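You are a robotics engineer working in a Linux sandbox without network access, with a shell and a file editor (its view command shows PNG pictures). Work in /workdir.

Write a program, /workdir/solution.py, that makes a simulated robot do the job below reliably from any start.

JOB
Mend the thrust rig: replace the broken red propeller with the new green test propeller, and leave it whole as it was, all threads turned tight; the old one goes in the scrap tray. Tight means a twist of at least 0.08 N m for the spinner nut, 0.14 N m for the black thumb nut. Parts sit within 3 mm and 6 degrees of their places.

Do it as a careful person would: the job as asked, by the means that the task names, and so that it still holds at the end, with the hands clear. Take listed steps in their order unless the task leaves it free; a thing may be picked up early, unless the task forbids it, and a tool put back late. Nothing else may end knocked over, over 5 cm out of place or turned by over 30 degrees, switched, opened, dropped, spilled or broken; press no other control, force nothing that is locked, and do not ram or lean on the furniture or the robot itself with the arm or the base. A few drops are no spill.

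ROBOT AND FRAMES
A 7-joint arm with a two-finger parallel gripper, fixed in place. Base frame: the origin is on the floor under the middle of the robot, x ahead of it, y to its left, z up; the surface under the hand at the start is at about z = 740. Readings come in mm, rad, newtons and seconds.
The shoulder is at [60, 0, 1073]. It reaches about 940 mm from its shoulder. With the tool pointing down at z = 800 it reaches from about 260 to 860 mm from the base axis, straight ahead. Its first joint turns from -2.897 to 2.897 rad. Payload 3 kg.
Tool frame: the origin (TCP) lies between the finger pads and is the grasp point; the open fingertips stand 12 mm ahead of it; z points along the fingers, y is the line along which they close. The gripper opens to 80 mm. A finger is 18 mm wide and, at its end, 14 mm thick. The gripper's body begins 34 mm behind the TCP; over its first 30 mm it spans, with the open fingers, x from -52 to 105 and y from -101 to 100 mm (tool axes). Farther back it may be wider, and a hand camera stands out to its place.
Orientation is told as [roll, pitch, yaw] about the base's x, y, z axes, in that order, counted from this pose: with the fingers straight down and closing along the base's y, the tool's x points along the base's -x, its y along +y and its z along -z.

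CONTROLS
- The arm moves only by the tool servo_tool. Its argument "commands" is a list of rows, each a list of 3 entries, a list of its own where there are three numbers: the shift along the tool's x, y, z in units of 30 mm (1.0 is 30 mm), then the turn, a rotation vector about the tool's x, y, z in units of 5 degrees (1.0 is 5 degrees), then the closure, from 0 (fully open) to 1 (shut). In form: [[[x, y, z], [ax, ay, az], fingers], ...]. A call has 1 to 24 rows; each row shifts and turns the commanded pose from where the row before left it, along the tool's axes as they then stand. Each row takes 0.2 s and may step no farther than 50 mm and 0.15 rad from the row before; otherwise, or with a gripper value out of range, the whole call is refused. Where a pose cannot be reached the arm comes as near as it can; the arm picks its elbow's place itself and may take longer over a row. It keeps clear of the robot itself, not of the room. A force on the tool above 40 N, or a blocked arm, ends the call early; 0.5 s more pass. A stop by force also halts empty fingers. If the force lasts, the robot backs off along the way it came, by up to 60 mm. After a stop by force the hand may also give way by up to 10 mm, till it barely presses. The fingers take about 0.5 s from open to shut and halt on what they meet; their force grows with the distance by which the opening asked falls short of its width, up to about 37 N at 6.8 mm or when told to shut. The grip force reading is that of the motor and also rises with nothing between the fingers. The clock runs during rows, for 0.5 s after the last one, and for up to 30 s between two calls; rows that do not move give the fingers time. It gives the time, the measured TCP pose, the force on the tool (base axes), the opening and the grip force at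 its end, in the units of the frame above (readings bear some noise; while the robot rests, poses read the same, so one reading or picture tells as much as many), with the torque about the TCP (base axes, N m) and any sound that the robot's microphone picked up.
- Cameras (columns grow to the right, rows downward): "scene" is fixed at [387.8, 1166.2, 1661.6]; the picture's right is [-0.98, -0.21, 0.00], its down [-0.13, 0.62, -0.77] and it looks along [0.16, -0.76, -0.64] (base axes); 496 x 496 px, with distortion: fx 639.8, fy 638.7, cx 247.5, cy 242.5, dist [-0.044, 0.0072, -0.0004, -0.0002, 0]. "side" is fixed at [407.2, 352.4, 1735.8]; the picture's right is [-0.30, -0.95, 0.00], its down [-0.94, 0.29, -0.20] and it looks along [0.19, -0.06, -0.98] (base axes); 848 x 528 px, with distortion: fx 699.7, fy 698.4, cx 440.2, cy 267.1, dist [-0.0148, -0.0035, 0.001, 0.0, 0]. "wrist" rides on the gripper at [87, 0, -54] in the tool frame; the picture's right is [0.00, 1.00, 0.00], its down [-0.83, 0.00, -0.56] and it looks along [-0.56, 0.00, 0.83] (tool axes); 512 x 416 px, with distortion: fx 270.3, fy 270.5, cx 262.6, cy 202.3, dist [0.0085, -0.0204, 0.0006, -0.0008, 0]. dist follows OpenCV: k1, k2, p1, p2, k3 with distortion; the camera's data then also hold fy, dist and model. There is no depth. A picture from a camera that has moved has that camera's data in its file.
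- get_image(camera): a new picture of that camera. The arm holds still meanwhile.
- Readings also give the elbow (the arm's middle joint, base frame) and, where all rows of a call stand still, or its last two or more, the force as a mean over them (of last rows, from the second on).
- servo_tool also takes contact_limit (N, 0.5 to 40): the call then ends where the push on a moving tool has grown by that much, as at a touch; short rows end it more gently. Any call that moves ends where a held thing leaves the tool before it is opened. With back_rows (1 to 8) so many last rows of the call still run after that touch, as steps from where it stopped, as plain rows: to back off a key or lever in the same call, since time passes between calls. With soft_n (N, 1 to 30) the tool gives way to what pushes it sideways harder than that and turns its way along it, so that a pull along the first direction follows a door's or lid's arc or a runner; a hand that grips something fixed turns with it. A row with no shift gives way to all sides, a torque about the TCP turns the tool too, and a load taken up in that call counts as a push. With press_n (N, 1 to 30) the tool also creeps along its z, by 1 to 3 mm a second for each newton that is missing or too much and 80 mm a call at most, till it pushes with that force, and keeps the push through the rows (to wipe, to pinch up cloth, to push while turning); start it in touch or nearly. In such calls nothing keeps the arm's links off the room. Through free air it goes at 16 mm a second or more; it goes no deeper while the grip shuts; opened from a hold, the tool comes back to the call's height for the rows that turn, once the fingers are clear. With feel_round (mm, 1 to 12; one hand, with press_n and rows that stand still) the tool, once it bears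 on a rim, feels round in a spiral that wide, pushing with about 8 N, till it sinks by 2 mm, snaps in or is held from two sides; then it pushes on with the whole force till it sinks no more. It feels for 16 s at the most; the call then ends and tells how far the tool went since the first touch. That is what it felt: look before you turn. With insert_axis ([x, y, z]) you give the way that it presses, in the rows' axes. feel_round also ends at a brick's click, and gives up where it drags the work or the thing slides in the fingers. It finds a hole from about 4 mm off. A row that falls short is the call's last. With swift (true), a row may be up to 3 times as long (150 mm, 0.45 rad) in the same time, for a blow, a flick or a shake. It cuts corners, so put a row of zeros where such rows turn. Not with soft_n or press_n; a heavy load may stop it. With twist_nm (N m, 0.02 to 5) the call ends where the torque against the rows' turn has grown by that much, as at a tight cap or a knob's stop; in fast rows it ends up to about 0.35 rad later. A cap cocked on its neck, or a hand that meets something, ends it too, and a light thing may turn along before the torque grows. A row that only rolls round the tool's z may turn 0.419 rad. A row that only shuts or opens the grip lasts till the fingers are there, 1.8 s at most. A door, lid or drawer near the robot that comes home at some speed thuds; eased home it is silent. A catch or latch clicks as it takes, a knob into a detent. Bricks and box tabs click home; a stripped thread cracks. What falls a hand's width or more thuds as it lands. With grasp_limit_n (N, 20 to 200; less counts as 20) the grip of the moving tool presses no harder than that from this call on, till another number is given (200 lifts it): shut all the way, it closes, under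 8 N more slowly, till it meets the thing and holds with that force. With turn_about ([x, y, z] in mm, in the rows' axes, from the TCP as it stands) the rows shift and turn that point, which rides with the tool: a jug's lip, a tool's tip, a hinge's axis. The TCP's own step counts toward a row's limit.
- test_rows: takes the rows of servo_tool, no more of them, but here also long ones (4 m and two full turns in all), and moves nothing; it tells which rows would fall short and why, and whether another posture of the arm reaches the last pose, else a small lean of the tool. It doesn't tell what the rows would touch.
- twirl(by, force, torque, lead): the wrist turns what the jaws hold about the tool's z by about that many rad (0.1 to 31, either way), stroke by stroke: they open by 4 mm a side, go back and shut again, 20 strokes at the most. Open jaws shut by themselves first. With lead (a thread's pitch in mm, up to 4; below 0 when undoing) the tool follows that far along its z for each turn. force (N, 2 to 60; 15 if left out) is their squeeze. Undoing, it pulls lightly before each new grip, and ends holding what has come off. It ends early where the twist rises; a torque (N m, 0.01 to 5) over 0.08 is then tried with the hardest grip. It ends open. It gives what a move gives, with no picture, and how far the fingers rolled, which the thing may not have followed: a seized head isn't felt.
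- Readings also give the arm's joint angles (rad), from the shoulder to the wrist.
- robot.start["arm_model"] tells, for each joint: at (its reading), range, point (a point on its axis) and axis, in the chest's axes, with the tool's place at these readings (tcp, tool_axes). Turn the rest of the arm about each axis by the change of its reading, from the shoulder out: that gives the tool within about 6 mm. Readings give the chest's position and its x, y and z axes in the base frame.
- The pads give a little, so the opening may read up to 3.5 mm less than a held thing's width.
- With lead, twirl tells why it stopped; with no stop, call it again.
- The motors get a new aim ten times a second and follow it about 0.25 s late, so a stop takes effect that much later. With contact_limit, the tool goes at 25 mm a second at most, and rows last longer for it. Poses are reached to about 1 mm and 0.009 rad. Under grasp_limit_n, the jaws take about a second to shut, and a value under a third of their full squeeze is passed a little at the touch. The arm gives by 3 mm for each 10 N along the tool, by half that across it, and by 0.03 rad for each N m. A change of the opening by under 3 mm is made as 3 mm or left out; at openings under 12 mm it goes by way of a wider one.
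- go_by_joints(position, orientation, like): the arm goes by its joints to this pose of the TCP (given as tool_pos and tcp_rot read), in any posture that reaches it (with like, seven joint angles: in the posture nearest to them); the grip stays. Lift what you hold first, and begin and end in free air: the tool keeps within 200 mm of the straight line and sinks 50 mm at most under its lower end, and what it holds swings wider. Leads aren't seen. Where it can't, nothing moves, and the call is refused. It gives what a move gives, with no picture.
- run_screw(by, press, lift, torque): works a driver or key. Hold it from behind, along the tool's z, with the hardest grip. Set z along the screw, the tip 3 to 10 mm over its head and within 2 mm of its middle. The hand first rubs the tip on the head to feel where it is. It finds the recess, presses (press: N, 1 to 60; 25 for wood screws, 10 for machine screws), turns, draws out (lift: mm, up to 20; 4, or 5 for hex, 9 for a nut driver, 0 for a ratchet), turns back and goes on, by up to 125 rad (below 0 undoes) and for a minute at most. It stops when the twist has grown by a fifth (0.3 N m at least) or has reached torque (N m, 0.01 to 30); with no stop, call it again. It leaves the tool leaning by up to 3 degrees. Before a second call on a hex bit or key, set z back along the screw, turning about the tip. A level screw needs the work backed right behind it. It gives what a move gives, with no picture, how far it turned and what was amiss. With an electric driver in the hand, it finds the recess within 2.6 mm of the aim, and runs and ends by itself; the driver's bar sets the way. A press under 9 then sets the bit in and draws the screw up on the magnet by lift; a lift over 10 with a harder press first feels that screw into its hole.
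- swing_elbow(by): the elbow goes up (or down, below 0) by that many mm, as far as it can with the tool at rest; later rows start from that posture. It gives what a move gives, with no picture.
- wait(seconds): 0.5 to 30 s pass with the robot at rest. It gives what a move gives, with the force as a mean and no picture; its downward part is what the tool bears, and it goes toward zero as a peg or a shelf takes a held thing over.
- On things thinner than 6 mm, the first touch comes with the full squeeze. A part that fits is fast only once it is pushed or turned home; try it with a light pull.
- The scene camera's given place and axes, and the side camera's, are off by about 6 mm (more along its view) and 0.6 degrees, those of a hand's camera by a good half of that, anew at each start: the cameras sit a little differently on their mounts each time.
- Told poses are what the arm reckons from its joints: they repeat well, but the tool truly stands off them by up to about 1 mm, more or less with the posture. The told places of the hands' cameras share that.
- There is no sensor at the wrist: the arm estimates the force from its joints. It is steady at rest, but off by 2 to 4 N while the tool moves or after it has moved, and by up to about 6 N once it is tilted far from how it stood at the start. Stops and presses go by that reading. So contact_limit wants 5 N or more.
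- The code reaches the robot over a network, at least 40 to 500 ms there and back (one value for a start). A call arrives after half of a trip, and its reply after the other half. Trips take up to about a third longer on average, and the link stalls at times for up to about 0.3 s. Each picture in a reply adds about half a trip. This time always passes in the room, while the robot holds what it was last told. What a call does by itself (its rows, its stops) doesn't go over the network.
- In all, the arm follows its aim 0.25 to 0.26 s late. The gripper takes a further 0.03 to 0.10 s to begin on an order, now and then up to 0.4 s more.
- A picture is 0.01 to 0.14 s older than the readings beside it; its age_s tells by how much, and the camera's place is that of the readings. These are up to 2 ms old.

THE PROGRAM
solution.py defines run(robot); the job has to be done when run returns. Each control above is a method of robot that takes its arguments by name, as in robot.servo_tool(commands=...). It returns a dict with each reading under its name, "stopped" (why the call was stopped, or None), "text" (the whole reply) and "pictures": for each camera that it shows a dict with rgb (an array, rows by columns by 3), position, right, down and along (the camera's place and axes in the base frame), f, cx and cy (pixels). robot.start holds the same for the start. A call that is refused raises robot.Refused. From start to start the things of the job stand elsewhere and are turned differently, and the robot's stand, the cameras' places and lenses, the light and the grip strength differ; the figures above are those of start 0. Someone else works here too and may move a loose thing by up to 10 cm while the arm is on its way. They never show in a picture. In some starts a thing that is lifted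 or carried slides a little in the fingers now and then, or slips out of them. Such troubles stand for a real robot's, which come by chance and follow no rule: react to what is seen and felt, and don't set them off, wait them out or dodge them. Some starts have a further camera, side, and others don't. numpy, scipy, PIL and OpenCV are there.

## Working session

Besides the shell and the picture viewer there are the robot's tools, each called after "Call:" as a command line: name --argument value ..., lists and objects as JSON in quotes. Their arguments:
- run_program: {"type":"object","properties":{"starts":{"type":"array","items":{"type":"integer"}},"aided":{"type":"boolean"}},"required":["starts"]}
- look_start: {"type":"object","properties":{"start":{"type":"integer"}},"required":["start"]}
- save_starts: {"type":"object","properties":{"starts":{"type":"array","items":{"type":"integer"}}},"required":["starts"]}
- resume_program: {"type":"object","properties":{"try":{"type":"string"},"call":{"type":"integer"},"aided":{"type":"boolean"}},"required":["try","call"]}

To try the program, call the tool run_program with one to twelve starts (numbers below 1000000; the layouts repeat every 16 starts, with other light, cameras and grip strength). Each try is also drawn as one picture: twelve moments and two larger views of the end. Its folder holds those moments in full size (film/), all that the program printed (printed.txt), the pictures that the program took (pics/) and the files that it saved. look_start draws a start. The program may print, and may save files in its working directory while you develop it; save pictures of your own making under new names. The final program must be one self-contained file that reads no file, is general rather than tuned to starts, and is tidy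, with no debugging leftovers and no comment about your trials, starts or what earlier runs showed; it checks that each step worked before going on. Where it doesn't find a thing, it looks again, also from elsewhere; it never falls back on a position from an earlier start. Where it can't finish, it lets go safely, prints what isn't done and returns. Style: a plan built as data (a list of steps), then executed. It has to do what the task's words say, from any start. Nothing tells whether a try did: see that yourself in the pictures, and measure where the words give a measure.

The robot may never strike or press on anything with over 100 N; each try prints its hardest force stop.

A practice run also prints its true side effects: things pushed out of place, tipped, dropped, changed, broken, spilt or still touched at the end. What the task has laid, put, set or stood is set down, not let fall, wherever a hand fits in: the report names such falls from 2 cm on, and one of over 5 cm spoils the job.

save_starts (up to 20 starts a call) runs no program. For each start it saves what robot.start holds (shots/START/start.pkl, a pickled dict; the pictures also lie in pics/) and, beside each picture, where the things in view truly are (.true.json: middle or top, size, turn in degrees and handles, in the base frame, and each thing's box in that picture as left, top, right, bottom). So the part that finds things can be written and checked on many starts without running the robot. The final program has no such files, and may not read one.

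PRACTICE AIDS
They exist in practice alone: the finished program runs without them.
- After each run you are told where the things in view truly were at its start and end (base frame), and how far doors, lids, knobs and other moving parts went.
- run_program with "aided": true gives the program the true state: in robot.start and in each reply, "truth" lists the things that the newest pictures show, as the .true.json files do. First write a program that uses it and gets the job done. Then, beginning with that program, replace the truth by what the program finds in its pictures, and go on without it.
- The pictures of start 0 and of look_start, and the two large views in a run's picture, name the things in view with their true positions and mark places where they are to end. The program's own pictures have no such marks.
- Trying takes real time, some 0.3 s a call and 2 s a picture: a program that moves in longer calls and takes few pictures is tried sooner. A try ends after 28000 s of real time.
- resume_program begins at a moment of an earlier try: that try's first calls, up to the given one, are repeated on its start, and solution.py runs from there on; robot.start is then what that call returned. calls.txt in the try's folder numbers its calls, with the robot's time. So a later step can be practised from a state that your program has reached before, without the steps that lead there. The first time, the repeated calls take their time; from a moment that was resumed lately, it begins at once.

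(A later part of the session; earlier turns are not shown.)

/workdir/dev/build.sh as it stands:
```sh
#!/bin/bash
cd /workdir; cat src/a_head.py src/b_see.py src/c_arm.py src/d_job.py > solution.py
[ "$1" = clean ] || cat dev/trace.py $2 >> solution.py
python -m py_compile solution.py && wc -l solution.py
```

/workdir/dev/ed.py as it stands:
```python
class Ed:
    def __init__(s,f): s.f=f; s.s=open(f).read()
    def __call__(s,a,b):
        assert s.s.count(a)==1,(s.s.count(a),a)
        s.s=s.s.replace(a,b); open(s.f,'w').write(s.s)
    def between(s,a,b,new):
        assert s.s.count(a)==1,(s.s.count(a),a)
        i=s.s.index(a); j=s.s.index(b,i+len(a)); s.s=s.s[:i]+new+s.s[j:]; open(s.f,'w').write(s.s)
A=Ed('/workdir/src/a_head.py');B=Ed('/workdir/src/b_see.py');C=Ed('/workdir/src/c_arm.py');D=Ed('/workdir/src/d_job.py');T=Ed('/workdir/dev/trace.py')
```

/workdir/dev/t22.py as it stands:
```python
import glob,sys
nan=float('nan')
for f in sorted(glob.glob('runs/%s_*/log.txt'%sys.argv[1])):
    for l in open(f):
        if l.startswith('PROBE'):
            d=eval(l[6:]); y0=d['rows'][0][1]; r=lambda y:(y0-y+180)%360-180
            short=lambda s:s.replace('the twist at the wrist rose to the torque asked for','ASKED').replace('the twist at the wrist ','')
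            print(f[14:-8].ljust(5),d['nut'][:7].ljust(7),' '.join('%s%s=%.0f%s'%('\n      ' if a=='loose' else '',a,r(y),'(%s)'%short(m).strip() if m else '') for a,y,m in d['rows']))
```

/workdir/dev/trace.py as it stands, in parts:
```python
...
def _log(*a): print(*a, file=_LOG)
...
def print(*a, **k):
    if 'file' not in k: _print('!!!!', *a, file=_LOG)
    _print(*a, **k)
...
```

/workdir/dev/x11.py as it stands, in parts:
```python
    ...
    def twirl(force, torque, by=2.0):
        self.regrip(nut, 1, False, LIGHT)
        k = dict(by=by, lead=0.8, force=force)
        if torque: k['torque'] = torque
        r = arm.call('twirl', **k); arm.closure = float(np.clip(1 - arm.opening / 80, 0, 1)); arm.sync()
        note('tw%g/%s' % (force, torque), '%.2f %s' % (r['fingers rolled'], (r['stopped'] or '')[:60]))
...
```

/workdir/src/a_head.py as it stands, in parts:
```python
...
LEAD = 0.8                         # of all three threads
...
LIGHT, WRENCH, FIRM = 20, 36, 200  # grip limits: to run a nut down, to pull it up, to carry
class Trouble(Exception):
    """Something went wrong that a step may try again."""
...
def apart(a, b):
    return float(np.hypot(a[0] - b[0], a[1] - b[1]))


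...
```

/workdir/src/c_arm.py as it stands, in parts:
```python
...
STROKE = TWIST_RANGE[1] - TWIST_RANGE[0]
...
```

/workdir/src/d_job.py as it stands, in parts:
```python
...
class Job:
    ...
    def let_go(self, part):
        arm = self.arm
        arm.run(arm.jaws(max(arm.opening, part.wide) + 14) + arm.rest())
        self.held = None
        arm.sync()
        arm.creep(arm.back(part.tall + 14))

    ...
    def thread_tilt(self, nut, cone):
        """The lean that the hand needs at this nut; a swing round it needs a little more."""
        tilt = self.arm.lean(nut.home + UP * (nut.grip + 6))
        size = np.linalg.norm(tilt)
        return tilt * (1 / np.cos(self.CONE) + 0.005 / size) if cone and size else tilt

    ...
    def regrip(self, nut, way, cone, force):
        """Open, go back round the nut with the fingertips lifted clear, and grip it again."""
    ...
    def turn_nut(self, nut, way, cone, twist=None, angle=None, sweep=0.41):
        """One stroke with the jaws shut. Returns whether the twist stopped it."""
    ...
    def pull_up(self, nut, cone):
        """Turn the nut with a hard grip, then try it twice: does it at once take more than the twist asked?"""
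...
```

```bash
cd /workdir; python dev/t22.py 046
```

```text
16    near th orig=0 
      loose=-57(g49) tw4/None=24(2.01) tw15/0.05=24(0.02 ASKED) tw15/0.08=24(0.28 ASKED) tw15/0.14=24(0.31 ASKED) tw15/0.2=27(2.01) tw15/0.3=28(2.01) tw15/0.5=28(2.01) 
      loose=-59(g49) s20=25(g20 T0.26) s20=25(g19 T0.26) s26=30(g24 T0.01) s31=32(g26 T-0.01) s36=34(g28 T-0.02) s200=54(g49 T0.37) s200=55(g49 T0.57) 
      loose=-8(g49) tw15/0.14=16(0.73 ASKED) tw15/0.14=21(0.21 ASKED) 
      loose=-37(g50) s20=24(g21 T0.11) pull_up=30
16    spinner orig=0 
      loose=-52(g49) tw4/None=0(2.01) tw15/0.05=0(0.02 ASKED) tw15/0.08=0(0.52 ASKED) tw15/0.14=0(1.05 ASKED) tw15/0.2=0(2.01) tw15/0.3=0(2.01) tw15/0.5=0(2.01) 
      loose=-81(g49) s20=-9(g20 T0.05) s20=-3(g19 T0.12) s26=0(g26 T0.21) s31=0(g29 T0.20) s36=0(g30 T0.30) s200=0(g50 T0.31) s200=0(g49 T0.31) 
      loose=-64(g49) tw15/0.14=0(1.06 ASKED) tw15/0.14=0(2.01) 
      loose=-53(g49) s20=0(g21 T0.00) pull_up=0
2050  near th orig=0 
      loose=-57(g42) tw4/None=29(1.68 it turns too hard, or the strokes slip, at about 0.32 N m) tw15/0.05=29(0.02 ASKED) tw15/0.08=29(0.00 ASKED) tw15/0.14=29(0.31 ASKED) tw15/0.2=29(0.30 ASKED) tw15/0.3=30(2.01) tw15/0.5=31(2.01) 
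      loose=-57(g42) s20=28(g20 T-0.13) s20=29(g18 T-0.15) s26=31(g25 T-0.07) s31=32(g22 T0.01) s36=40(g33 T-0.03) s200=51(g42 T0.18) s200=52(g42 T0.11) 
      loose=-4(g41) tw15/0.14=18(0.31 ASKED) tw15/0.14=19(0.04 ASKED) 
      loose=-34(g42) s20=28(g21 T-0.13) pull_up=32
2050  spinner orig=0 
      loose=-49(g42) tw4/None=0(2.01) tw15/0.05=0(0.00 ASKED) tw15/0.08=0(0.54 ASKED) tw15/0.14=0(1.10 ASKED) tw15/0.2=0(2.01) tw15/0.3=0(2.01) tw15/0.5=0(2.01) 
      loose=-78(g42) s20=-8(g20 T-0.14) s20=0(g19 T-0.01) s26=0(g26 T-0.09) s31=0(g26 T-0.02) s36=0(g34 T0.12) s200=0(g42 T0.02) s200=0(g42 T0.03) 
      loose=-61(g42) tw15/0.14=0(1.12 ASKED) tw15/0.14=0(2.01) 
      loose=-49(g42) s20=0(g19 T0.11) pull_up=0
22    near th orig=0 
      loose=-57(g48) tw4/None=25(2.01) tw15/0.05=25(0.02 ASKED) tw15/0.08=25(0.04 ASKED) tw15/0.14=25(0.04 ASKED) tw15/0.2=26(2.01) tw15/0.3=27(2.01) tw15/0.5=28(2.01) 
      loose=-59(g48) s20=25(g21 T0.14) s20=26(g18 T0.33) s26=29(g22 T0.17) s31=32(g28 T0.08) s36=37(g31 T0.16) s200=53(g48 T0.48) s200=54(g48 T0.51) 
      loose=-4(g48) tw15/0.14=17(0.73 ASKED) tw15/0.14=20(0.04 ASKED) 
      loose=-34(g48) s20=24(g19 T0.03) pull_up=36
22    spinner orig=0 
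      loose=-47(g48) tw4/None=0(2.01) tw15/0.05=0(0.02 ASKED) tw15/0.08=0(0.52 ASKED) tw15/0.14=0(2.01) tw15/0.2=0(2.01) tw15/0.3=0(2.01) tw15/0.5=0(2.01) 
      loose=-77(g49) s20=-3(g19 T0.07) s20=0(g19 T0.18) s26=0(g26 T0.14) s31=0(g32 T0.15) s36=0(g33 T0.13) s200=0(g48 T0.29) s200=0(g48 T0.21) 
      loose=-62(g48) tw15/0.14=0(1.10 ASKED) tw15/0.14=0(2.01) 
      loose=-48(g47) s20=0(g20 T0.06) pull_up=0
307   near th orig=0 
      loose=-57(g44) tw4/None=28(1.52 it turns too hard, or the strokes slip, at about 0.30 N m) tw15/0.05=28(0.00 ASKED) tw15/0.08=28(0.04 ASKED) tw15/0.14=29(0.38 ASKED) tw15/0.2=30(2.01) tw15/0.3=31(2.01) tw15/0.5=32(2.01) 
      loose=-54(g44) s20=27(g21 T0.12) s20=28(g20 T0.03) s26=31(g23 T-0.05) s31=32(g26 T0.03) s36=41(g36 T0.09) s200=52(g44 T0.37) s200=53(g44 T0.37) 
      loose=-9(g43) tw15/0.14=16(0.73 ASKED) tw15/0.14=19(0.21 ASKED) 
      loose=-38(g44) s20=29(g22 T0.06) pull_up=39
307   spinner orig=0 
      loose=-54(g44) tw4/None=0(2.01) tw15/0.05=0(0.00 ASKED) tw15/0.08=0(0.04 ASKED) tw15/0.14=0(2.01) tw15/0.2=0(2.01) tw15/0.3=0(2.01) tw15/0.5=0(2.01) 
      loose=-81(g44) s20=-9(g19 T-0.16) s20=0(g22 T0.00) s26=0(g27 T0.00) s31=0(g27 T0.07) s36=0(g32 T-0.06) s200=0(g44 T0.34) s200=0(g44 T0.05) 
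      loose=-65(g44) tw15/0.14=0(2.01) tw15/0.14=0(1.03 ASKED) 
      loose=-52(g44) s20=0(g22 T0.04) pull_up=0
37    near th orig=0 
      loose=-57(g35) tw4/None=28(2.01) tw15/0.05=28(0.02 ASKED) tw15/0.08=28(0.04 ASKED) tw15/0.14=28(0.04 ASKED) tw15/0.2=28(0.31 ASKED) tw15/0.3=32(2.01) tw15/0.5=33(2.01) 
      loose=-53(g35) s20=30(g20 T0.01) s20=31(g18 T-0.03) s26=32(g18 T-0.02) s31=39(g27 T0.07) s36=48(g35 T0.14) s200=49(g35 T0.20) s200=50(g35 T0.15) 
      loose=-4(g36) tw15/0.14=20(0.30 ASKED) tw15/0.14=15(0.04 ASKED) 
      loose=-41(g35) s20=30(g20 T0.05) pull_up=41
37    spinner orig=0 
      loose=-49(g35) tw4/None=0(1.20 it turns too hard, or the strokes slip, at about 0.27 N m) tw15/0.05=0(0.00 ASKED) tw15/0.08=0(0.54 ASKED) tw15/0.14=0(1.08 ASKED) tw15/0.2=0(1.10 ASKED) tw15/0.3=0(2.01) tw15/0.5=0(2.01) 
      loose=-81(g35) s20=-5(g21 T0.04) s20=0(g21 T0.05) s26=0(g20 T-0.03) s31=0(g30 T0.05) s36=0(g35 T0.09) s200=0(g35 T0.06) s200=0(g35 T0.12) 
      loose=-67(g35) tw15/0.14=-2(1.10 ASKED) tw15/0.14=0(2.01) 
      loose=-49(g35) s20=0(g19 T-0.02) pull_up=0
6     near th orig=0 
      loose=-57(g35) tw4/None=29(1.64 it turns too hard, or the strokes slip, at about 0.36 N m) tw15/0.05=29(0.00 ASKED) tw15/0.08=29(0.02 ASKED) tw15/0.14=29(0.23 ASKED) tw15/0.2=30(0.30 ASKED) tw15/0.3=32(2.01) tw15/0.5=33(2.01) 
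      loose=-53(g35) s20=30(g20 T0.17) s20=31(g19 T0.11) s26=32(g18 T0.02) s31=40(g28 T-0.02) s36=48(g35 T0.17) s200=49(g35 T0.20) s200=50(g35 T0.26) 
      loose=-4(g35) tw15/0.14=21(0.19 ASKED) tw15/0.14=21(0.04 ASKED) 
      loose=-34(g34) s20=30(g20 T0.13) pull_up=36
6     spinner orig=0 
      loose=-57(g35) tw4/None=0(2.01) tw15/0.05=0(0.00 ASKED) tw15/0.08=0(0.04 ASKED) tw15/0.14=0(1.10 ASKED) tw15/0.2=0(2.01) tw15/0.3=0(2.01) tw15/0.5=0(2.01) 
      loose=-77(g34) s20=0(g21 T0.02) s20=0(g21 T0.01) s26=0(g20 T-0.10) s31=0(g30 T0.03) s36=0(g35 T0.13) s200=0(g35 T0.18) s200=0(g35 T0.18) 
      loose=-68(g35) tw15/0.14=0(1.10 ASKED) tw15/0.14=0(0.91 ASKED) 
      loose=-57(g35) s20=0(g20 T0.00) pull_up=0
```

```bash
cd /workdir
python - <<'EOF'
exec(open('dev/ed.py').read())
D('''        for _ in range(int(nut.rise / LEAD * 1.2) + 4):
            self.regrip(nut, 1, False, LIGHT)
            left = (nut.rise + 0.1) / LEAD * 2 * np.pi
            self.turn_nut(nut, 1, False, angle=left if nut.rise and left < STROKE else STROKE)
            if not nut.rise and self.pull_up(nut, leaning):
                break
''','''        for _ in range(int(nut.rise / LEAD * 1.2) + 5):
            reaches_seat = nut.rise < LEAD / 2
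            self.regrip(nut, 1, False, LIGHT)
            self.turn_nut(nut, 1, False)
            if reaches_seat and self.pull_up(nut, leaning):
                break
''')
EOF
cat > dev/x12.py <<'EOF'


# how far does each nut still turn under the hardest grip after the job's own tightening?
_tighten12, _pull12 = Job.tighten, Job.pull_up
_rows12 = []
def _yaw12(self, nut):
    T = [t for t in self.arm.robot.get_image(camera='wrist').get('truth') or [] if 'nut' in t['name'] and 'centre' in t and apart(t['centre'], nut.home) < 8]
    return T[0]['yaw'] if T else np.nan
def _pull(self, nut, cone):
    _rows12.append(('light', _yaw12(self, nut))); ok = _pull12(self, nut, cone); _rows12.append(('pull%d' % ok, _yaw12(self, nut))); return ok
def _probe12(self, nut):
    _rows12.clear()
    _tighten12(self, nut)
    _rows12.append(('END', _yaw12(self, nut)))
    cone = self.thread_tilt(nut, cone=False).any()
    for k in range(3):
        self.regrip(nut, 1, cone, FIRM); self.turn_nut(nut, 1, cone, angle=0.9 if cone else 1.6, sweep=0.1); _rows12.append(('firm', _yaw12(self, nut)))
    _log('PROBE', repr(dict(nut=nut.name, cone=bool(cone), grip=self.arm.now['gripper_force'], rows=list(_rows12))))
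    self.let_go(nut)
Job.tighten, Job.pull_up = _probe12, _pull
EOF
cat > dev/t23.py <<'EOF'
import glob,sys
nan=float('nan')
for f in sorted(glob.glob('runs/%s_*/log.txt'%sys.argv[1])):
    for l in open(f):
        if l.startswith('PROBE'):
            d=eval(l[6:]); y0=d['rows'][-1][1]; r=lambda y:(y0-y+180)%360-180
            print(f[14:-8].ljust(5),d['nut'][:7].ljust(7),'cone' if d['cone'] else '    ','g%.0f'%d['grip'],' '.join('%s=%.0f'%(a,r(y)) for a,y in d['rows']))
EOF
dev/build.sh dev dev/x12.py
```

```text
1933 solution.py
```

Call:
run_program --starts '[37,6,16,22,2050,307,40,2038,1,2074,2021,2058]' --aided true

```text
start 37: the program ran to its end; ended at 1641 s after 789 calls; force stops 0; side effects: none; picture: runs/047_start37/film.png
truly, at the start (base frame, mm): green test propeller middle [651.0, 120.0, 762.0], turned -92.0 degrees; propeller guard middle [725.0, 412.0, 850.0], turned -90.0 degrees; spinner nut middle [725.0, 412.0, 826.0], turned -90.0 degrees; black thumb nut middle [725.0, 330.0, 850.0], turned -90.0 degrees; black thumb nut middle [725.0, 494.0, 850.0], turned -90.0 degrees; broken red propeller middle [734.0, 418.0, 811.0], turned -145.0 degrees; scrap tray top [790.0, 90.0, 744.0], turned -90.0 degrees
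truly, at the end (base frame, mm): green test propeller middle [725.0, 412.0, 811.0], turned -144.0 degrees; propeller guard middle [725.0, 412.0, 850.0], turned -90.0 degrees; spinner nut middle [725.0, 412.0, 826.0], turned -133.0 degrees; black thumb nut middle [725.0, 330.0, 850.0], turned -117.0 degrees; black thumb nut middle [725.0, 494.0, 850.0], turned -23.0 degrees; broken red propeller middle [781.0, 103.0, 748.0], turned -93.0 degrees; scrap tray top [790.0, 90.0, 744.0], turned -90.0 degrees; propeller peg middle [651.0, 120.0, 753.0], turned -92.0 degrees
screw the near thumb nut on tight: stopped in row 24: the held thing left the tool; the commanded pose is now the measured one
The rig is mended.

start 6: the program ran to its end; ended at 1305 s after 720 calls; force stops 0; side effects: none; picture: runs/047_start6/film.png
truly, at the start (base frame, mm): green test propeller middle [661.0, 73.0, 762.0], turned -91.0 degrees; propeller guard middle [725.0, 412.0, 850.0], turned -90.0 degrees; spinner nut middle [725.0, 412.0, 826.0], turned -90.0 degrees; black thumb nut middle [725.0, 330.0, 850.0], turned -90.0 degrees; black thumb nut middle [725.0, 494.0, 850.0], turned -90.0 degrees; broken red propeller middle [734.0, 418.0, 811.0], turned -145.0 degrees; scrap tray top [790.0, 90.0, 744.0], turned -90.0 degrees
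truly, at the end (base frame, mm): green test propeller middle [725.0, 412.0, 811.0], turned -144.0 degrees; propeller guard middle [725.0, 411.0, 850.0], turned -90.0 degrees; spinner nut middle [725.0, 412.0, 826.0], turned -143.0 degrees; black thumb nut middle [725.0, 330.0, 850.0], turned -152.0 degrees; black thumb nut middle [725.0, 494.0, 850.0], turned -23.0 degrees; broken red propeller middle [782.0, 102.0, 748.0], turned -92.0 degrees; scrap tray top [790.0, 90.0, 744.0], turned -90.0 degrees; propeller peg middle [661.0, 73.0, 753.0], turned -91.0 degrees
The rig is mended.

start 16: the program ran to its end; ended at 1357 s after 774 calls; force stops 0; side effects: none; picture: runs/047_start16/film.png
truly, at the start (base frame, mm): green test propeller middle [540.0, 96.0, 762.0], turned -78.0 degrees; propeller guard middle [625.0, 412.0, 850.0], turned -90.0 degrees; spinner nut middle [625.0, 412.0, 826.0], turned -90.0 degrees; black thumb nut middle [625.0, 330.0, 850.0], turned -90.0 degrees; black thumb nut middle [625.0, 494.0, 850.0], turned -90.0 degrees; broken red propeller middle [634.0, 418.0, 811.0], turned -145.0 degrees; scrap tray top [686.0, 221.0, 744.0], turned 92.0 degrees
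truly, at the end (base frame, mm): green test propeller middle [625.0, 412.0, 811.0], turned -144.0 degrees; propeller guard middle [625.0, 412.0, 850.0], turned -90.0 degrees; spinner nut middle [625.0, 412.0, 826.0], turned -127.0 degrees; black thumb nut middle [625.0, 330.0, 850.0], turned -144.0 degrees; black thumb nut middle [625.0, 494.0, 850.0], turned -119.0 degrees; broken red propeller middle [676.0, 234.0, 748.0], turned -88.0 degrees; scrap tray top [686.0, 221.0, 744.0], turned 92.0 degrees; propeller peg middle [540.0, 96.0, 753.0], turned -78.0 degrees; scrap tray middle [686.0, 221.0, 755.0], turned 92.0 degrees
The rig is mended.

start 22: the program ran to its end; ended at 1614 s after 786 calls; force stops 0; side effects: none; picture: runs/047_start22/film.png
truly, at the start (base frame, mm): green test propeller middle [660.0, 73.0, 762.0], turned -91.0 degrees; propeller guard middle [725.0, 412.0, 850.0], turned -90.0 degrees; spinner nut middle [725.0, 412.0, 826.0], turned -90.0 degrees; black thumb nut middle [725.0, 330.0, 850.0], turned -90.0 degrees; black thumb nut middle [725.0, 494.0, 850.0], turned -90.0 degrees; broken red propeller middle [734.0, 418.0, 811.0], turned -145.0 degrees; scrap tray top [790.0, 90.0, 744.0], turned -90.0 degrees
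truly, at the end (base frame, mm): green test propeller middle [726.0, 412.0, 811.0], turned -144.0 degrees; propeller guard middle [725.0, 411.0, 850.0], turned -90.0 degrees; spinner nut middle [725.0, 412.0, 826.0], turned -135.0 degrees; black thumb nut middle [725.0, 330.0, 850.0], turned -153.0 degrees; black thumb nut middle [725.0, 494.0, 850.0], turned -64.0 degrees; broken red propeller middle [783.0, 78.0, 748.0], turned 92.0 degrees; scrap tray top [790.0, 90.0, 744.0], turned -90.0 degrees; propeller peg middle [661.0, 73.0, 753.0], turned -91.0 degrees
put the green propeller on the shaft: stopped in row 8: the held thing left the tool; the commanded pose is now the measured one
The rig is mended.

start 2050: the program ran to its end; ended at 1420 s after 759 calls; force stops 0; side effects: none; picture: runs/047_start2050/film.png
truly, at the start (base frame, mm): green test propeller middle [630.0, 231.0, 762.0], turned -81.0 degrees; propeller guard middle [725.0, 412.0, 850.0], turned -90.0 degrees; spinner nut middle [725.0, 412.0, 826.0], turned -90.0 degrees; black thumb nut middle [725.0, 330.0, 850.0], turned -90.0 degrees; black thumb nut middle [725.0, 494.0, 850.0], turned -90.0 degrees; broken red propeller middle [734.0, 418.0, 811.0], turned -145.0 degrees; scrap tray top [790.0, 90.0, 744.0], turned -90.0 degrees; propeller peg middle [630.0, 231.0, 753.0], turned -81.0 degrees
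truly, at the end (base frame, mm): green test propeller middle [725.0, 412.0, 811.0], turned -144.0 degrees; propeller guard middle [725.0, 411.0, 850.0], turned -90.0 degrees; spinner nut middle [725.0, 412.0, 826.0], turned -170.0 degrees; black thumb nut middle [725.0, 330.0, 850.0], turned 147.0 degrees; black thumb nut middle [725.0, 494.0, 850.0], turned -66.0 degrees; broken red propeller middle [783.0, 78.0, 748.0], turned 92.0 degrees; scrap tray top [790.0, 90.0, 744.0], turned -90.0 degrees; propeller peg middle [630.0, 231.0, 753.0], turned -81.0 degrees
put the guard on its posts: the jaws did not get the guard
The rig is mended.

start 307: the program ran to its end; ended at 1306 s after 740 calls; force stops 0; side effects: none; picture: runs/047_start307/film.png
truly, at the start (base frame, mm): green test propeller middle [508.0, 259.0, 762.0], turned -116.0 degrees; propeller guard middle [675.0, 462.0, 850.0], turned -90.0 degrees; spinner nut middle [675.0, 462.0, 826.0], turned -90.0 degrees; black thumb nut middle [675.0, 380.0, 850.0], turned -90.0 degrees; black thumb nut middle [675.0, 544.0, 850.0], turned -90.0 degrees; broken red propeller middle [684.0, 468.0, 811.0], turned -145.0 degrees; scrap tray top [740.0, 140.0, 744.0], turned -90.0 degrees
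truly, at the end (base frame, mm): green test propeller middle [676.0, 462.0, 811.0], turned -144.0 degrees; propeller guard middle [675.0, 462.0, 850.0], turned -90.0 degrees; spinner nut middle [675.0, 462.0, 826.0], turned 171.0 degrees; black thumb nut middle [675.0, 380.0, 850.0], turned 167.0 degrees; black thumb nut middle [675.0, 544.0, 850.0], turned -59.0 degrees; broken red propeller middle [729.0, 130.0, 748.0], turned 87.0 degrees; scrap tray top [740.0, 140.0, 744.0], turned -90.0 degrees; propeller peg middle [508.0, 259.0, 753.0], turned -116.0 degrees; scrap tray middle [740.0, 140.0, 755.0], turned -90.0 degrees
screw the spinner nut on tight: the spinner nut is not where it was seen
The rig is mended.

start 40: the program ran to its end; ended at 1387 s after 713 calls; force stops 0; side effects: none; picture: runs/047_start40/film.png
truly, at the start (base frame, mm): green test propeller middle [593.0, 330.0, 762.0], turned -79.0 degrees; propeller guard middle [433.0, 592.0, 850.0], turned -45.0 degrees; spinner nut middle [433.0, 592.0, 826.0], turned -45.0 degrees; black thumb nut middle [491.0, 534.0, 850.0], turned -45.0 degrees; black thumb nut middle [375.0, 650.0, 850.0], turned -45.0 degrees; broken red propeller middle [435.0, 603.0, 811.0], turned -100.0 degrees; scrap tray top [707.0, 410.0, 744.0], turned -45.0 degrees; propeller peg middle [593.0, 330.0, 753.0], turned -79.0 degrees; timer battery middle [219.0, 700.0, 751.0], turned -37.0 degrees
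truly, at the end (base frame, mm): green test propeller middle [433.0, 592.0, 811.0], turned -100.0 degrees; propeller guard middle [433.0, 593.0, 850.0], turned -45.0 degrees; spinner nut middle [433.0, 592.0, 826.0], turned -95.0 degrees; black thumb nut middle [491.0, 534.0, 850.0], turned 167.0 degrees; black thumb nut middle [375.0, 650.0, 850.0], turned -158.0 degrees; broken red propeller middle [693.0, 411.0, 748.0], turned -44.0 degrees; scrap tray top [707.0, 410.0, 744.0], turned -45.0 degrees; propeller peg middle [593.0, 330.0, 753.0], turned -79.0 degrees; timer battery middle [219.0, 700.0, 751.0], turned -37.0 degrees
The rig is mended.

start 2038: the program ran to its end; ended at 1497 s after 763 calls; force stops 0; side effects: none; picture: runs/047_start2038/film.png
truly, at the start (base frame, mm): green test propeller middle [660.0, 73.0, 762.0], turned -91.0 degrees; propeller guard middle [725.0, 412.0, 850.0], turned -90.0 degrees; spinner nut middle [725.0, 412.0, 826.0], turned -90.0 degrees; black thumb nut middle [725.0, 330.0, 850.0], turned -90.0 degrees; black thumb nut middle [725.0, 494.0, 850.0], turned -90.0 degrees; broken red propeller middle [734.0, 418.0, 811.0], turned -145.0 degrees; scrap tray top [790.0, 90.0, 744.0], turned -90.0 degrees; propeller peg middle [660.0, 73.0, 753.0], turned -91.0 degrees
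truly, at the end (base frame, mm): green test propeller middle [725.0, 412.0, 811.0], turned -144.0 degrees; propeller guard middle [725.0, 411.0, 850.0], turned -90.0 degrees; spinner nut middle [725.0, 412.0, 826.0], turned -136.0 degrees; black thumb nut middle [725.0, 330.0, 850.0], turned -143.0 degrees; black thumb nut middle [725.0, 494.0, 850.0], turned -48.0 degrees; broken red propeller middle [781.0, 102.0, 748.0], turned -93.0 degrees; scrap tray top [790.0, 90.0, 744.0], turned -90.0 degrees; propeller peg middle [660.0, 73.0, 753.0], turned -91.0 degrees
put the green propeller on the shaft: stopped in row 10: the held thing left the tool; the commanded pose is now the measured one
screw the far thumb nut on tight: the jaws did not get the far thumb nut
The rig is mended.

start 1: the program ran to its end; ended at 1466 s after 716 calls; force stops 0; side effects: none; picture: runs/047_start1/film.png
truly, at the start (base frame, mm): green test propeller middle [681.0, 66.0, 762.0], turned -111.0 degrees; propeller guard middle [675.0, 412.0, 850.0], turned -90.0 degrees; spinner nut middle [675.0, 412.0, 826.0], turned -90.0 degrees; black thumb nut middle [675.0, 330.0, 850.0], turned -90.0 degrees; black thumb nut middle [675.0, 494.0, 850.0], turned -90.0 degrees; broken red propeller middle [684.0, 418.0, 811.0], turned -145.0 degrees; scrap tray top [579.0, 241.0, 744.0], turned -177.0 degrees
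truly, at the end (base frame, mm): green test propeller middle [675.0, 412.0, 811.0], turned -145.0 degrees; propeller guard middle [676.0, 412.0, 850.0], turned -90.0 degrees; spinner nut middle [675.0, 412.0, 826.0], turned -160.0 degrees; black thumb nut middle [675.0, 330.0, 850.0], turned 160.0 degrees; black thumb nut middle [675.0, 494.0, 850.0], turned -172.0 degrees; broken red propeller middle [594.0, 232.0, 748.0], turned -176.0 degrees; scrap tray top [579.0, 241.0, 744.0], turned -177.0 degrees; scrap tray middle [579.0, 241.0, 755.0], turned -177.0 degrees; propeller peg middle [681.0, 66.0, 753.0], turned -111.0 degrees
The rig is mended.

start 2074: the program ran to its end; ended at 1292 s after 741 calls; force stops 0; side effects: none; picture: runs/047_start2074/film.png
truly, at the start (base frame, mm): green test propeller middle [334.0, 398.0, 762.0], turned -70.0 degrees; propeller guard middle [292.0, 663.0, 850.0], turned -45.0 degrees; spinner nut middle [292.0, 663.0, 826.0], turned -45.0 degrees; black thumb nut middle [350.0, 605.0, 850.0], turned -45.0 degrees; black thumb nut middle [234.0, 721.0, 850.0], turned -45.0 degrees; broken red propeller middle [294.0, 674.0, 811.0], turned -100.0 degrees; scrap tray top [566.0, 481.0, 744.0], turned -45.0 degrees
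truly, at the end (base frame, mm): green test propeller middle [292.0, 663.0, 811.0], turned -99.0 degrees; propeller guard middle [293.0, 663.0, 850.0], turned -45.0 degrees; spinner nut middle [292.0, 663.0, 826.0], turned -106.0 degrees; black thumb nut middle [350.0, 605.0, 850.0], turned -176.0 degrees; black thumb nut middle [234.0, 721.0, 850.0], turned -134.0 degrees; broken red propeller middle [551.0, 483.0, 748.0], turned -44.0 degrees; scrap tray top [566.0, 481.0, 744.0], turned -45.0 degrees; propeller peg middle [334.0, 398.0, 753.0], turned -70.0 degrees
The rig is mended.

start 2021: the program ran to its end; ended at 1262 s after 740 calls; force stops 0; side effects: none; picture: runs/047_start2021/film.png
truly, at the start (base frame, mm): green test propeller middle [650.0, 120.0, 762.0], turned -92.0 degrees; propeller guard middle [725.0, 412.0, 850.0], turned -90.0 degrees; spinner nut middle [725.0, 412.0, 826.0], turned -90.0 degrees; black thumb nut middle [725.0, 330.0, 850.0], turned -90.0 degrees; black thumb nut middle [725.0, 494.0, 850.0], turned -90.0 degrees; broken red propeller middle [734.0, 418.0, 811.0], turned -145.0 degrees; scrap tray top [790.0, 90.0, 744.0], turned -90.0 degrees
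truly, at the end (base frame, mm): green test propeller middle [725.0, 412.0, 811.0], turned -145.0 degrees; propeller guard middle [725.0, 413.0, 850.0], turned -90.0 degrees; spinner nut middle [725.0, 412.0, 826.0], turned -127.0 degrees; black thumb nut middle [725.0, 330.0, 850.0], turned 132.0 degrees; black thumb nut middle [725.0, 494.0, 850.0], turned -66.0 degrees; broken red propeller middle [780.0, 79.0, 748.0], turned 87.0 degrees; scrap tray top [790.0, 90.0, 744.0], turned -90.0 degrees; propeller peg middle [650.0, 120.0, 753.0], turned -92.0 degrees
The rig is mended.

start 2058: the program ran to its end; ended at 1458 s after 731 calls; force stops 0; side effects: none; picture: runs/047_start2058/film.png
truly, at the start (base frame, mm): green test propeller middle [334.0, 398.0, 762.0], turned -70.0 degrees; propeller guard middle [292.0, 663.0, 850.0], turned -45.0 degrees; spinner nut middle [292.0, 663.0, 826.0], turned -45.0 degrees; black thumb nut middle [350.0, 605.0, 850.0], turned -45.0 degrees; black thumb nut middle [234.0, 721.0, 850.0], turned -45.0 degrees; broken red propeller middle [294.0, 674.0, 811.0], turned -100.0 degrees; scrap tray top [566.0, 481.0, 744.0], turned -45.0 degrees; propeller peg middle [334.0, 398.0, 753.0], turned -70.0 degrees
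truly, at the end (base frame, mm): green test propeller middle [292.0, 663.0, 811.0], turned -99.0 degrees; propeller guard middle [292.0, 662.0, 850.0], turned -45.0 degrees; spinner nut middle [292.0, 663.0, 826.0], turned -104.0 degrees; black thumb nut middle [350.0, 605.0, 850.0], turned -170.0 degrees; black thumb nut middle [234.0, 721.0, 850.0], turned -132.0 degrees; broken red propeller middle [553.0, 484.0, 748.0], turned -44.0 degrees; scrap tray top [566.0, 481.0, 744.0], turned -45.0 degrees; propeller peg middle [334.0, 398.0, 753.0], turned -70.0 degrees
The rig is mended.
```

```bash
cd /workdir; python dev/t23.py 047
```

```text
1     spinner      g48 light=0 pull1=0 END=0 firm=0 firm=0 firm=0
1     near th      g48 light=-24 pull1=-17 END=-17 firm=-2 firm=-1 firm=0
1     far thu      g48 light=-24 pull1=-19 END=-19 firm=-2 firm=-1 firm=0
16    spinner      g49 light=0 pull0=0 light=0 pull0=0 light=0 pull1=0 END=0 firm=0 firm=0 firm=0
16    near th      g49 light=-23 pull1=-22 END=-22 firm=-2 firm=-1 firm=0
16    far thu      g50 light=-24 pull1=-21 END=-21 firm=-2 firm=-1 firm=0
2021  spinner      g39 light=0 pull1=0 END=0 firm=0 firm=0 firm=0
2021  near th      g39 light=-16 pull1=-17 END=-17 firm=-3 firm=-2 firm=0
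2021  far thu cone g39 light=-21 pull1=-11 END=-12 firm=0 firm=0 firm=0
2038  spinner      g35 light=0 pull1=-1 END=0 firm=0 firm=0 firm=0
2038  near th      g35 light=-11 pull1=-5 END=-6 firm=-2 firm=-1 firm=0
2038  far thu cone g35 light=-15 pull1=-5 END=-5 firm=-2 firm=-2 firm=0
2050  spinner      g42 light=0 pull1=0 END=0 firm=0 firm=0 firm=0
2050  near th      g42 light=-21 pull0=-16 light=-14 pull1=-13 END=-13 firm=-3 firm=-1 firm=0
2050  far thu cone g43 light=-22 pull1=-14 END=-14 firm=-2 firm=-1 firm=0
2058  spinner      g40 light=0 pull1=0 END=0 firm=0 firm=0 firm=0
2058  near th      g40 light=-19 pull0=-19 light=-15 pull1=-15 END=-15 firm=-2 firm=-1 firm=0
2058  far thu      g40 light=-17 pull1=-13 END=-12 firm=-2 firm=-1 firm=0
2074  spinner      g47 light=0 pull1=0 END=0 firm=0 firm=0 firm=0
2074  near th      g47 light=-23 pull0=-18 light=-17 pull1=-16 END=-16 firm=-2 firm=-1 firm=0
2074  far thu      g47 light=-24 pull1=-18 END=-18 firm=-2 firm=-1 firm=0
22    spinner      g48 light=0 pull1=0 END=0 firm=0 firm=0 firm=0
22    near th      g47 light=-31 pull1=-23 END=-22 firm=-3 firm=-1 firm=0
22    far thu cone g48 light=-28 pull1=-16 END=-16 firm=-2 firm=-1 firm=0
307   spinner      g44 light=0 pull1=0 END=0 firm=0 firm=0 firm=0
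307   near th      g44 light=-18 pull1=-11 END=-11 firm=-1 firm=0 firm=0
307   far thu cone g44 light=-22 pull1=-16 END=-16 firm=-2 firm=-1 firm=0
37    spinner      g35 light=0 pull1=-1 END=-1 firm=0 firm=0 firm=0
37    near th      g35 light=-14 pull1=-15 END=-15 firm=-2 firm=-1 firm=0
37    far thu cone g35 light=-15 pull1=-8 END=-8 firm=-1 firm=0 firm=0
40    spinner      g35 light=0 pull1=-2 END=-2 firm=0 firm=0 firm=0
40    near th      g35 light=-14 pull1=-9 END=-9 firm=-3 firm=-1 firm=0
40    far thu      g35 light=-11 pull1=-12 END=-12 firm=-2 firm=-1 firm=0
6     spinner      g35 light=-1 pull1=-2 END=-2 firm=0 firm=0 firm=0
6     near th      g35 light=-18 pull1=-14 END=-14 firm=-5 firm=-2 firm=0
6     far thu cone g35 light=-13 pull1=-10 END=-11 firm=-1 firm=0 firm=0
```

```bash
cd /workdir; python - <<'EOF'
exec(open('dev/ed.py').read())
D('''    def pull_up(self, nut, cone):
        """Turn the nut with a hard grip, then try it twice: does it at once take more than the twist asked?"""
        self.regrip(nut, 1, cone, WRENCH)
        self.turn_nut(nut, 1, cone, twist=nut.tight + 0.2, angle=0.9, sweep=0.1)
        for _ in range(2):
''','''    def takes_twist(self, nut, cone):
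        """Try the nut twice with a hard grip: does it at once take more than the twist asked?"""
        for _ in range(2):
''')
D('''        """Run the nut down till it takes its twist, and feel that it sits on its seat."""''',
  '''        """Run the nut down till it takes its twist, pull it up hard, and feel that it sits on its seat."""''')
D('''reaches_seat and self.pull_up(nut, leaning)''','''reaches_seat and self.takes_twist(nut, leaning)''')
D('''            raise Trouble(f'the {nut.name} is not on its thread')
        self.let_go(nut)
''','''            raise Trouble(f'the {nut.name} is not on its thread')
        self.regrip(nut, 1, leaning, WRENCH)
        self.turn_nut(nut, 1, leaning, angle=2 * self.CONE, sweep=0.1)
        self.let_go(nut)
''')
EOF
sed -i 's/Job.pull_up/Job.takes_twist/g' dev/x12.py; dev/build.sh dev dev/x12.py; grep -n "def takes_twist" -A48 src/d_job.py
```

```text
1933 solution.py
935:    def takes_twist(self, nut, cone):
936-        """Try the nut twice with a hard grip: does it at once take more than the twist asked?"""
937-        for _ in range(2):
938-            self.regrip(nut, 1, cone, WRENCH)
939-            if not self.turn_nut(nut, 1, cone, twist=nut.tight + 0.06, angle=0.3, sweep=0.04):
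940-                return False
941-        return True
942-
943-    def tighten(self, nut):
944-        """Run the nut down till it takes its twist, pull it up hard, and feel that it sits on its seat."""
945-        arm = self.arm
946-        leaning = self.thread_tilt(nut, cone=False).any()
947-        if leaning:
948-            self.regrip(nut, 1, True, FIRM)
949-            self.turn_nut(nut, 1, True)
950-        for _ in range(int(nut.rise / LEAD * 1.2) + 5):
951-            reaches_seat = nut.rise < LEAD / 2
952-            self.regrip(nut, 1, False, LIGHT)
953-            self.turn_nut(nut, 1, False)
954-            if reaches_seat and self.takes_twist(nut, leaning):
955-                break
956-        else:
957-            raise Trouble(f'the {nut.name} does not get tight')
958-        if self.comes_free():
959-            nut.on_rig = False
960-            raise Trouble(f'the {nut.name} is not on its thread')
961-        self.regrip(nut, 1, leaning, WRENCH)
962-        self.turn_nut(nut, 1, leaning, angle=2 * self.CONE, sweep=0.1)
963-        self.let_go(nut)
964-        nut.rise = max(self.feel_top(nut.home + UP * nut.tall, arm.yaw) - nut.home[2] - nut.tall, 0.0)
965-        if nut.rise > 1.5:
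966-            raise Trouble(f'the {nut.name} stands over its seat')
967-        nut.rise = 0.0
968-
969-    # ------------------------------------------------------------ the steps of the plan
970-
971-    def take_off(self, name):
972-        part = self.parts[name]
973-        if part.on_rig:
974-            self.check_spot(part)
975-        self.hold(part)
976-        self.set_aside(part)
977-
978-    def note_blades(self, name):
979-        self.blade_yaw = self.blades_on_shaft(self.parts[name])
980-
981-    def screw_on(self, name):
982-        nut = self.parts[name]
983-        if not nut.on_rig:
```

Call:
run_program --starts '[37,6,16,22,40,2050,9,28]' --aided true

```text
start 37: the program ran to its end; ended at 1559 s after 745 calls; force stops 0; side effects: none; picture: runs/048_start37/film.png
truly, at the start (base frame, mm): green test propeller middle [651.0, 120.0, 762.0], turned -92.0 degrees; propeller guard middle [725.0, 412.0, 850.0], turned -90.0 degrees; spinner nut middle [725.0, 412.0, 826.0], turned -90.0 degrees; black thumb nut middle [725.0, 330.0, 850.0], turned -90.0 degrees; black thumb nut middle [725.0, 494.0, 850.0], turned -90.0 degrees; broken red propeller middle [734.0, 418.0, 811.0], turned -145.0 degrees; scrap tray top [790.0, 90.0, 744.0], turned -90.0 degrees
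truly, at the end (base frame, mm): green test propeller middle [725.0, 411.0, 811.0], turned -145.0 degrees; propeller guard middle [725.0, 412.0, 850.0], turned -90.0 degrees; spinner nut middle [725.0, 412.0, 826.0], turned -145.0 degrees; black thumb nut middle [725.0, 330.0, 850.0], turned -144.0 degrees; black thumb nut middle [725.0, 494.0, 850.0], turned -26.0 degrees; broken red propeller middle [784.0, 103.0, 748.0], turned -92.0 degrees; scrap tray top [790.0, 90.0, 744.0], turned -90.0 degrees; propeller peg middle [651.0, 120.0, 753.0], turned -92.0 degrees
put the green propeller on the shaft: stopped in row 4: the held thing left the tool; the commanded pose is now the measured one
The rig is mended.

start 6: the program ran to its end; ended at 1347 s after 742 calls; force stops 0; side effects: none; picture: runs/048_start6/film.png
truly, at the start (base frame, mm): green test propeller middle [661.0, 73.0, 762.0], turned -91.0 degrees; propeller guard middle [725.0, 412.0, 850.0], turned -90.0 degrees; spinner nut middle [725.0, 412.0, 826.0], turned -90.0 degrees; black thumb nut middle [725.0, 330.0, 850.0], turned -90.0 degrees; black thumb nut middle [725.0, 494.0, 850.0], turned -90.0 degrees; broken red propeller middle [734.0, 418.0, 811.0], turned -145.0 degrees; scrap tray top [790.0, 90.0, 744.0], turned -90.0 degrees
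truly, at the end (base frame, mm): green test propeller middle [726.0, 412.0, 811.0], turned -144.0 degrees; propeller guard middle [725.0, 411.0, 850.0], turned -91.0 degrees; spinner nut middle [725.0, 412.0, 826.0], turned -132.0 degrees; black thumb nut middle [725.0, 330.0, 850.0], turned -152.0 degrees; black thumb nut middle [725.0, 494.0, 850.0], turned -25.0 degrees; broken red propeller middle [781.0, 80.0, 748.0], turned 87.0 degrees; scrap tray top [790.0, 90.0, 744.0], turned -90.0 degrees; propeller peg middle [661.0, 73.0, 753.0], turned -91.0 degrees
The rig is mended.

start 16: the program ran to its end; ended at 687 s after 366 calls; force stops 0; side effects: none; picture: runs/048_start16/film.png
truly, at the start (base frame, mm): green test propeller middle [540.0, 96.0, 762.0], turned -78.0 degrees; propeller guard middle [625.0, 412.0, 850.0], turned -90.0 degrees; spinner nut middle [625.0, 412.0, 826.0], turned -90.0 degrees; black thumb nut middle [625.0, 330.0, 850.0], turned -90.0 degrees; black thumb nut middle [625.0, 494.0, 850.0], turned -90.0 degrees; broken red propeller middle [634.0, 418.0, 811.0], turned -145.0 degrees; scrap tray top [686.0, 221.0, 744.0], turned 92.0 degrees
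truly, at the end (base frame, mm): green test propeller middle [540.0, 96.0, 762.0], turned -78.0 degrees; propeller guard middle [413.0, 240.0, 751.0], turned -90.0 degrees; spinner nut middle [535.0, 412.0, 748.0], turned -130.0 degrees; black thumb nut middle [470.0, 560.0, 746.0], turned -176.0 degrees; black thumb nut middle [397.0, 500.0, 746.0], turned 180.0 degrees; broken red propeller middle [634.0, 419.0, 811.0], turned -141.0 degrees; scrap tray top [686.0, 221.0, 744.0], turned 92.0 degrees; scrap tray middle [686.0, 221.0, 755.0], turned 92.0 degrees; timer cover middle [698.0, 642.0, 758.0], turned 0.0 degrees; timer battery middle [550.0, 640.0, 751.0], turned -82.0 degrees; thrust rig leaflet middle [899.0, 291.0, 873.0], turned -97.0 degrees; propeller peg middle [540.0, 96.0, 753.0], turned -78.0 degrees
take off the guard: stopped in row 23: the held thing left the tool; the commanded pose is now the measured one
take off the spinner nut: the spinner nut is not on its thread
take off the spinner nut: the jaws did not get the spinner nut
take off the spinner nut: the jaws did not get the spinner nut
take off the spinner nut: the jaws did not get the spinner nut
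take off the spinner nut: the jaws did not get the spinner nut
take off the spinner nut: the jaws did not get the spinner nut
take off the spinner nut: the jaws did not get the spinner nut
take off the spinner nut: the jaws did not get the spinner nut
Stopped at "take off the spinner nut": GiveUp('8 tries failed').
Not done: take off the spinner nut; put the red propeller in the scrap tray; put the green propeller on the shaft; look over the rig with its new propeller; screw the spinner nut on tight; put the guard on its posts; look over the rig with its guard; screw the near thumb nut on tight; screw the far thumb nut on tight; check the guard; take the hand clear.

start 22: the program ran to its end; ended at 1573 s after 764 calls; force stops 0; side effects: none; picture: runs/048_start22/film.png
truly, at the start (base frame, mm): green test propeller middle [660.0, 73.0, 762.0], turned -91.0 degrees; propeller guard middle [725.0, 412.0, 850.0], turned -90.0 degrees; spinner nut middle [725.0, 412.0, 826.0], turned -90.0 degrees; black thumb nut middle [725.0, 330.0, 850.0], turned -90.0 degrees; black thumb nut middle [725.0, 494.0, 850.0], turned -90.0 degrees; broken red propeller middle [734.0, 418.0, 811.0], turned -145.0 degrees; scrap tray top [790.0, 90.0, 744.0], turned -90.0 degrees
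truly, at the end (base frame, mm): green test propeller middle [725.0, 412.0, 811.0], turned 35.0 degrees; propeller guard middle [725.0, 411.0, 850.0], turned -90.0 degrees; spinner nut middle [725.0, 412.0, 826.0], turned -134.0 degrees; black thumb nut middle [725.0, 330.0, 850.0], turned -149.0 degrees; black thumb nut middle [725.0, 494.0, 850.0], turned -31.0 degrees; broken red propeller middle [784.0, 100.0, 748.0], turned -92.0 degrees; scrap tray top [790.0, 90.0, 744.0], turned -90.0 degrees; propeller peg middle [660.0, 73.0, 753.0], turned -91.0 degrees
put the green propeller on the shaft: stopped in row 7: the held thing left the tool; the commanded pose is now the measured one
The rig is mended.

start 40: the program ran to its end; ended at 1425 s after 739 calls; force stops 0; side effects: none; picture: runs/048_start40/film.png
truly, at the start (base frame, mm): green test propeller middle [593.0, 330.0, 762.0], turned -79.0 degrees; propeller guard middle [433.0, 592.0, 850.0], turned -45.0 degrees; spinner nut middle [433.0, 592.0, 826.0], turned -45.0 degrees; black thumb nut middle [491.0, 534.0, 850.0], turned -45.0 degrees; black thumb nut middle [375.0, 650.0, 850.0], turned -45.0 degrees; broken red propeller middle [435.0, 603.0, 811.0], turned -100.0 degrees; scrap tray top [707.0, 410.0, 744.0], turned -45.0 degrees; propeller peg middle [593.0, 330.0, 753.0], turned -79.0 degrees; timer battery middle [219.0, 700.0, 751.0], turned -37.0 degrees
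truly, at the end (base frame, mm): green test propeller middle [433.0, 592.0, 811.0], turned -100.0 degrees; propeller guard middle [433.0, 592.0, 850.0], turned -45.0 degrees; spinner nut middle [433.0, 592.0, 826.0], turned -80.0 degrees; black thumb nut middle [491.0, 534.0, 850.0], turned 169.0 degrees; black thumb nut middle [375.0, 650.0, 850.0], turned -159.0 degrees; broken red propeller middle [693.0, 410.0, 748.0], turned -44.0 degrees; scrap tray top [707.0, 410.0, 744.0], turned -45.0 degrees; propeller peg middle [593.0, 330.0, 753.0], turned -79.0 degrees; timer battery middle [219.0, 700.0, 751.0], turned -37.0 degrees
The rig is mended.

start 2050: the program ran to its end; ended at 1388 s after 732 calls; force stops 0; side effects: none; picture: runs/048_start2050/film.png
truly, at the start (base frame, mm): green test propeller middle [630.0, 231.0, 762.0], turned -81.0 degrees; propeller guard middle [725.0, 412.0, 850.0], turned -90.0 degrees; spinner nut middle [725.0, 412.0, 826.0], turned -90.0 degrees; black thumb nut middle [725.0, 330.0, 850.0], turned -90.0 degrees; black thumb nut middle [725.0, 494.0, 850.0], turned -90.0 degrees; broken red propeller middle [734.0, 418.0, 811.0], turned -145.0 degrees; scrap tray top [790.0, 90.0, 744.0], turned -90.0 degrees; propeller peg middle [630.0, 231.0, 753.0], turned -81.0 degrees
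truly, at the end (base frame, mm): green test propeller middle [726.0, 412.0, 811.0], turned -144.0 degrees; propeller guard middle [725.0, 411.0, 850.0], turned -90.0 degrees; spinner nut middle [725.0, 412.0, 826.0], turned -171.0 degrees; black thumb nut middle [725.0, 330.0, 850.0], turned 145.0 degrees; black thumb nut middle [725.0, 494.0, 850.0], turned -62.0 degrees; broken red propeller middle [781.0, 101.0, 748.0], turned -89.0 degrees; scrap tray top [790.0, 90.0, 744.0], turned -90.0 degrees; propeller peg middle [630.0, 231.0, 753.0], turned -81.0 degrees
The rig is mended.

start 9: the program ran to its end; ended at 1323 s after 719 calls; force stops 0; side effects: none; picture: runs/048_start9/film.png
truly, at the start (base frame, mm): green test propeller middle [499.0, 103.0, 762.0], turned -96.0 degrees; propeller guard middle [625.0, 362.0, 850.0], turned -90.0 degrees; spinner nut middle [625.0, 362.0, 826.0], turned -90.0 degrees; black thumb nut middle [625.0, 280.0, 850.0], turned -90.0 degrees; black thumb nut middle [625.0, 444.0, 850.0], turned -90.0 degrees; broken red propeller middle [634.0, 368.0, 811.0], turned -145.0 degrees; scrap tray top [690.0, 40.0, 744.0], turned -90.0 degrees; propeller peg middle [499.0, 103.0, 753.0], turned -96.0 degrees
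truly, at the end (base frame, mm): green test propeller middle [625.0, 362.0, 811.0], turned -144.0 degrees; propeller guard middle [625.0, 362.0, 850.0], turned -90.0 degrees; spinner nut middle [625.0, 362.0, 826.0], turned -126.0 degrees; black thumb nut middle [625.0, 280.0, 850.0], turned 144.0 degrees; black thumb nut middle [625.0, 444.0, 850.0], turned 173.0 degrees; broken red propeller middle [681.0, 29.0, 748.0], turned 88.0 degrees; scrap tray top [690.0, 40.0, 744.0], turned -90.0 degrees; propeller peg middle [499.0, 103.0, 753.0], turned -96.0 degrees; scrap tray middle [690.0, 40.0, 755.0], turned -90.0 degrees
The rig is mended.

start 28: the program ran to its end; ended at 1292 s after 725 calls; force stops 0; side effects: none; picture: runs/048_start28/film.png
truly, at the start (base frame, mm): green test propeller middle [573.0, 35.0, 762.0], turned -60.0 degrees; propeller guard middle [675.0, 362.0, 850.0], turned -90.0 degrees; spinner nut middle [675.0, 362.0, 826.0], turned -90.0 degrees; black thumb nut middle [675.0, 280.0, 850.0], turned -90.0 degrees; black thumb nut middle [675.0, 444.0, 850.0], turned -90.0 degrees; broken red propeller middle [684.0, 368.0, 811.0], turned -145.0 degrees; scrap tray top [740.0, 40.0, 744.0], turned -90.0 degrees; timer battery middle [600.0, 590.0, 751.0], turned -82.0 degrees
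truly, at the end (base frame, mm): green test propeller middle [675.0, 362.0, 811.0], turned 36.0 degrees; propeller guard middle [675.0, 362.0, 850.0], turned -90.0 degrees; spinner nut middle [675.0, 362.0, 826.0], turned -156.0 degrees; black thumb nut middle [675.0, 280.0, 850.0], turned 105.0 degrees; black thumb nut middle [675.0, 444.0, 850.0], turned 140.0 degrees; broken red propeller middle [729.0, 26.0, 748.0], turned 91.0 degrees; scrap tray top [740.0, 40.0, 744.0], turned -90.0 degrees; propeller peg middle [573.0, 35.0, 753.0], turned -60.0 degrees
The rig is mended.
```

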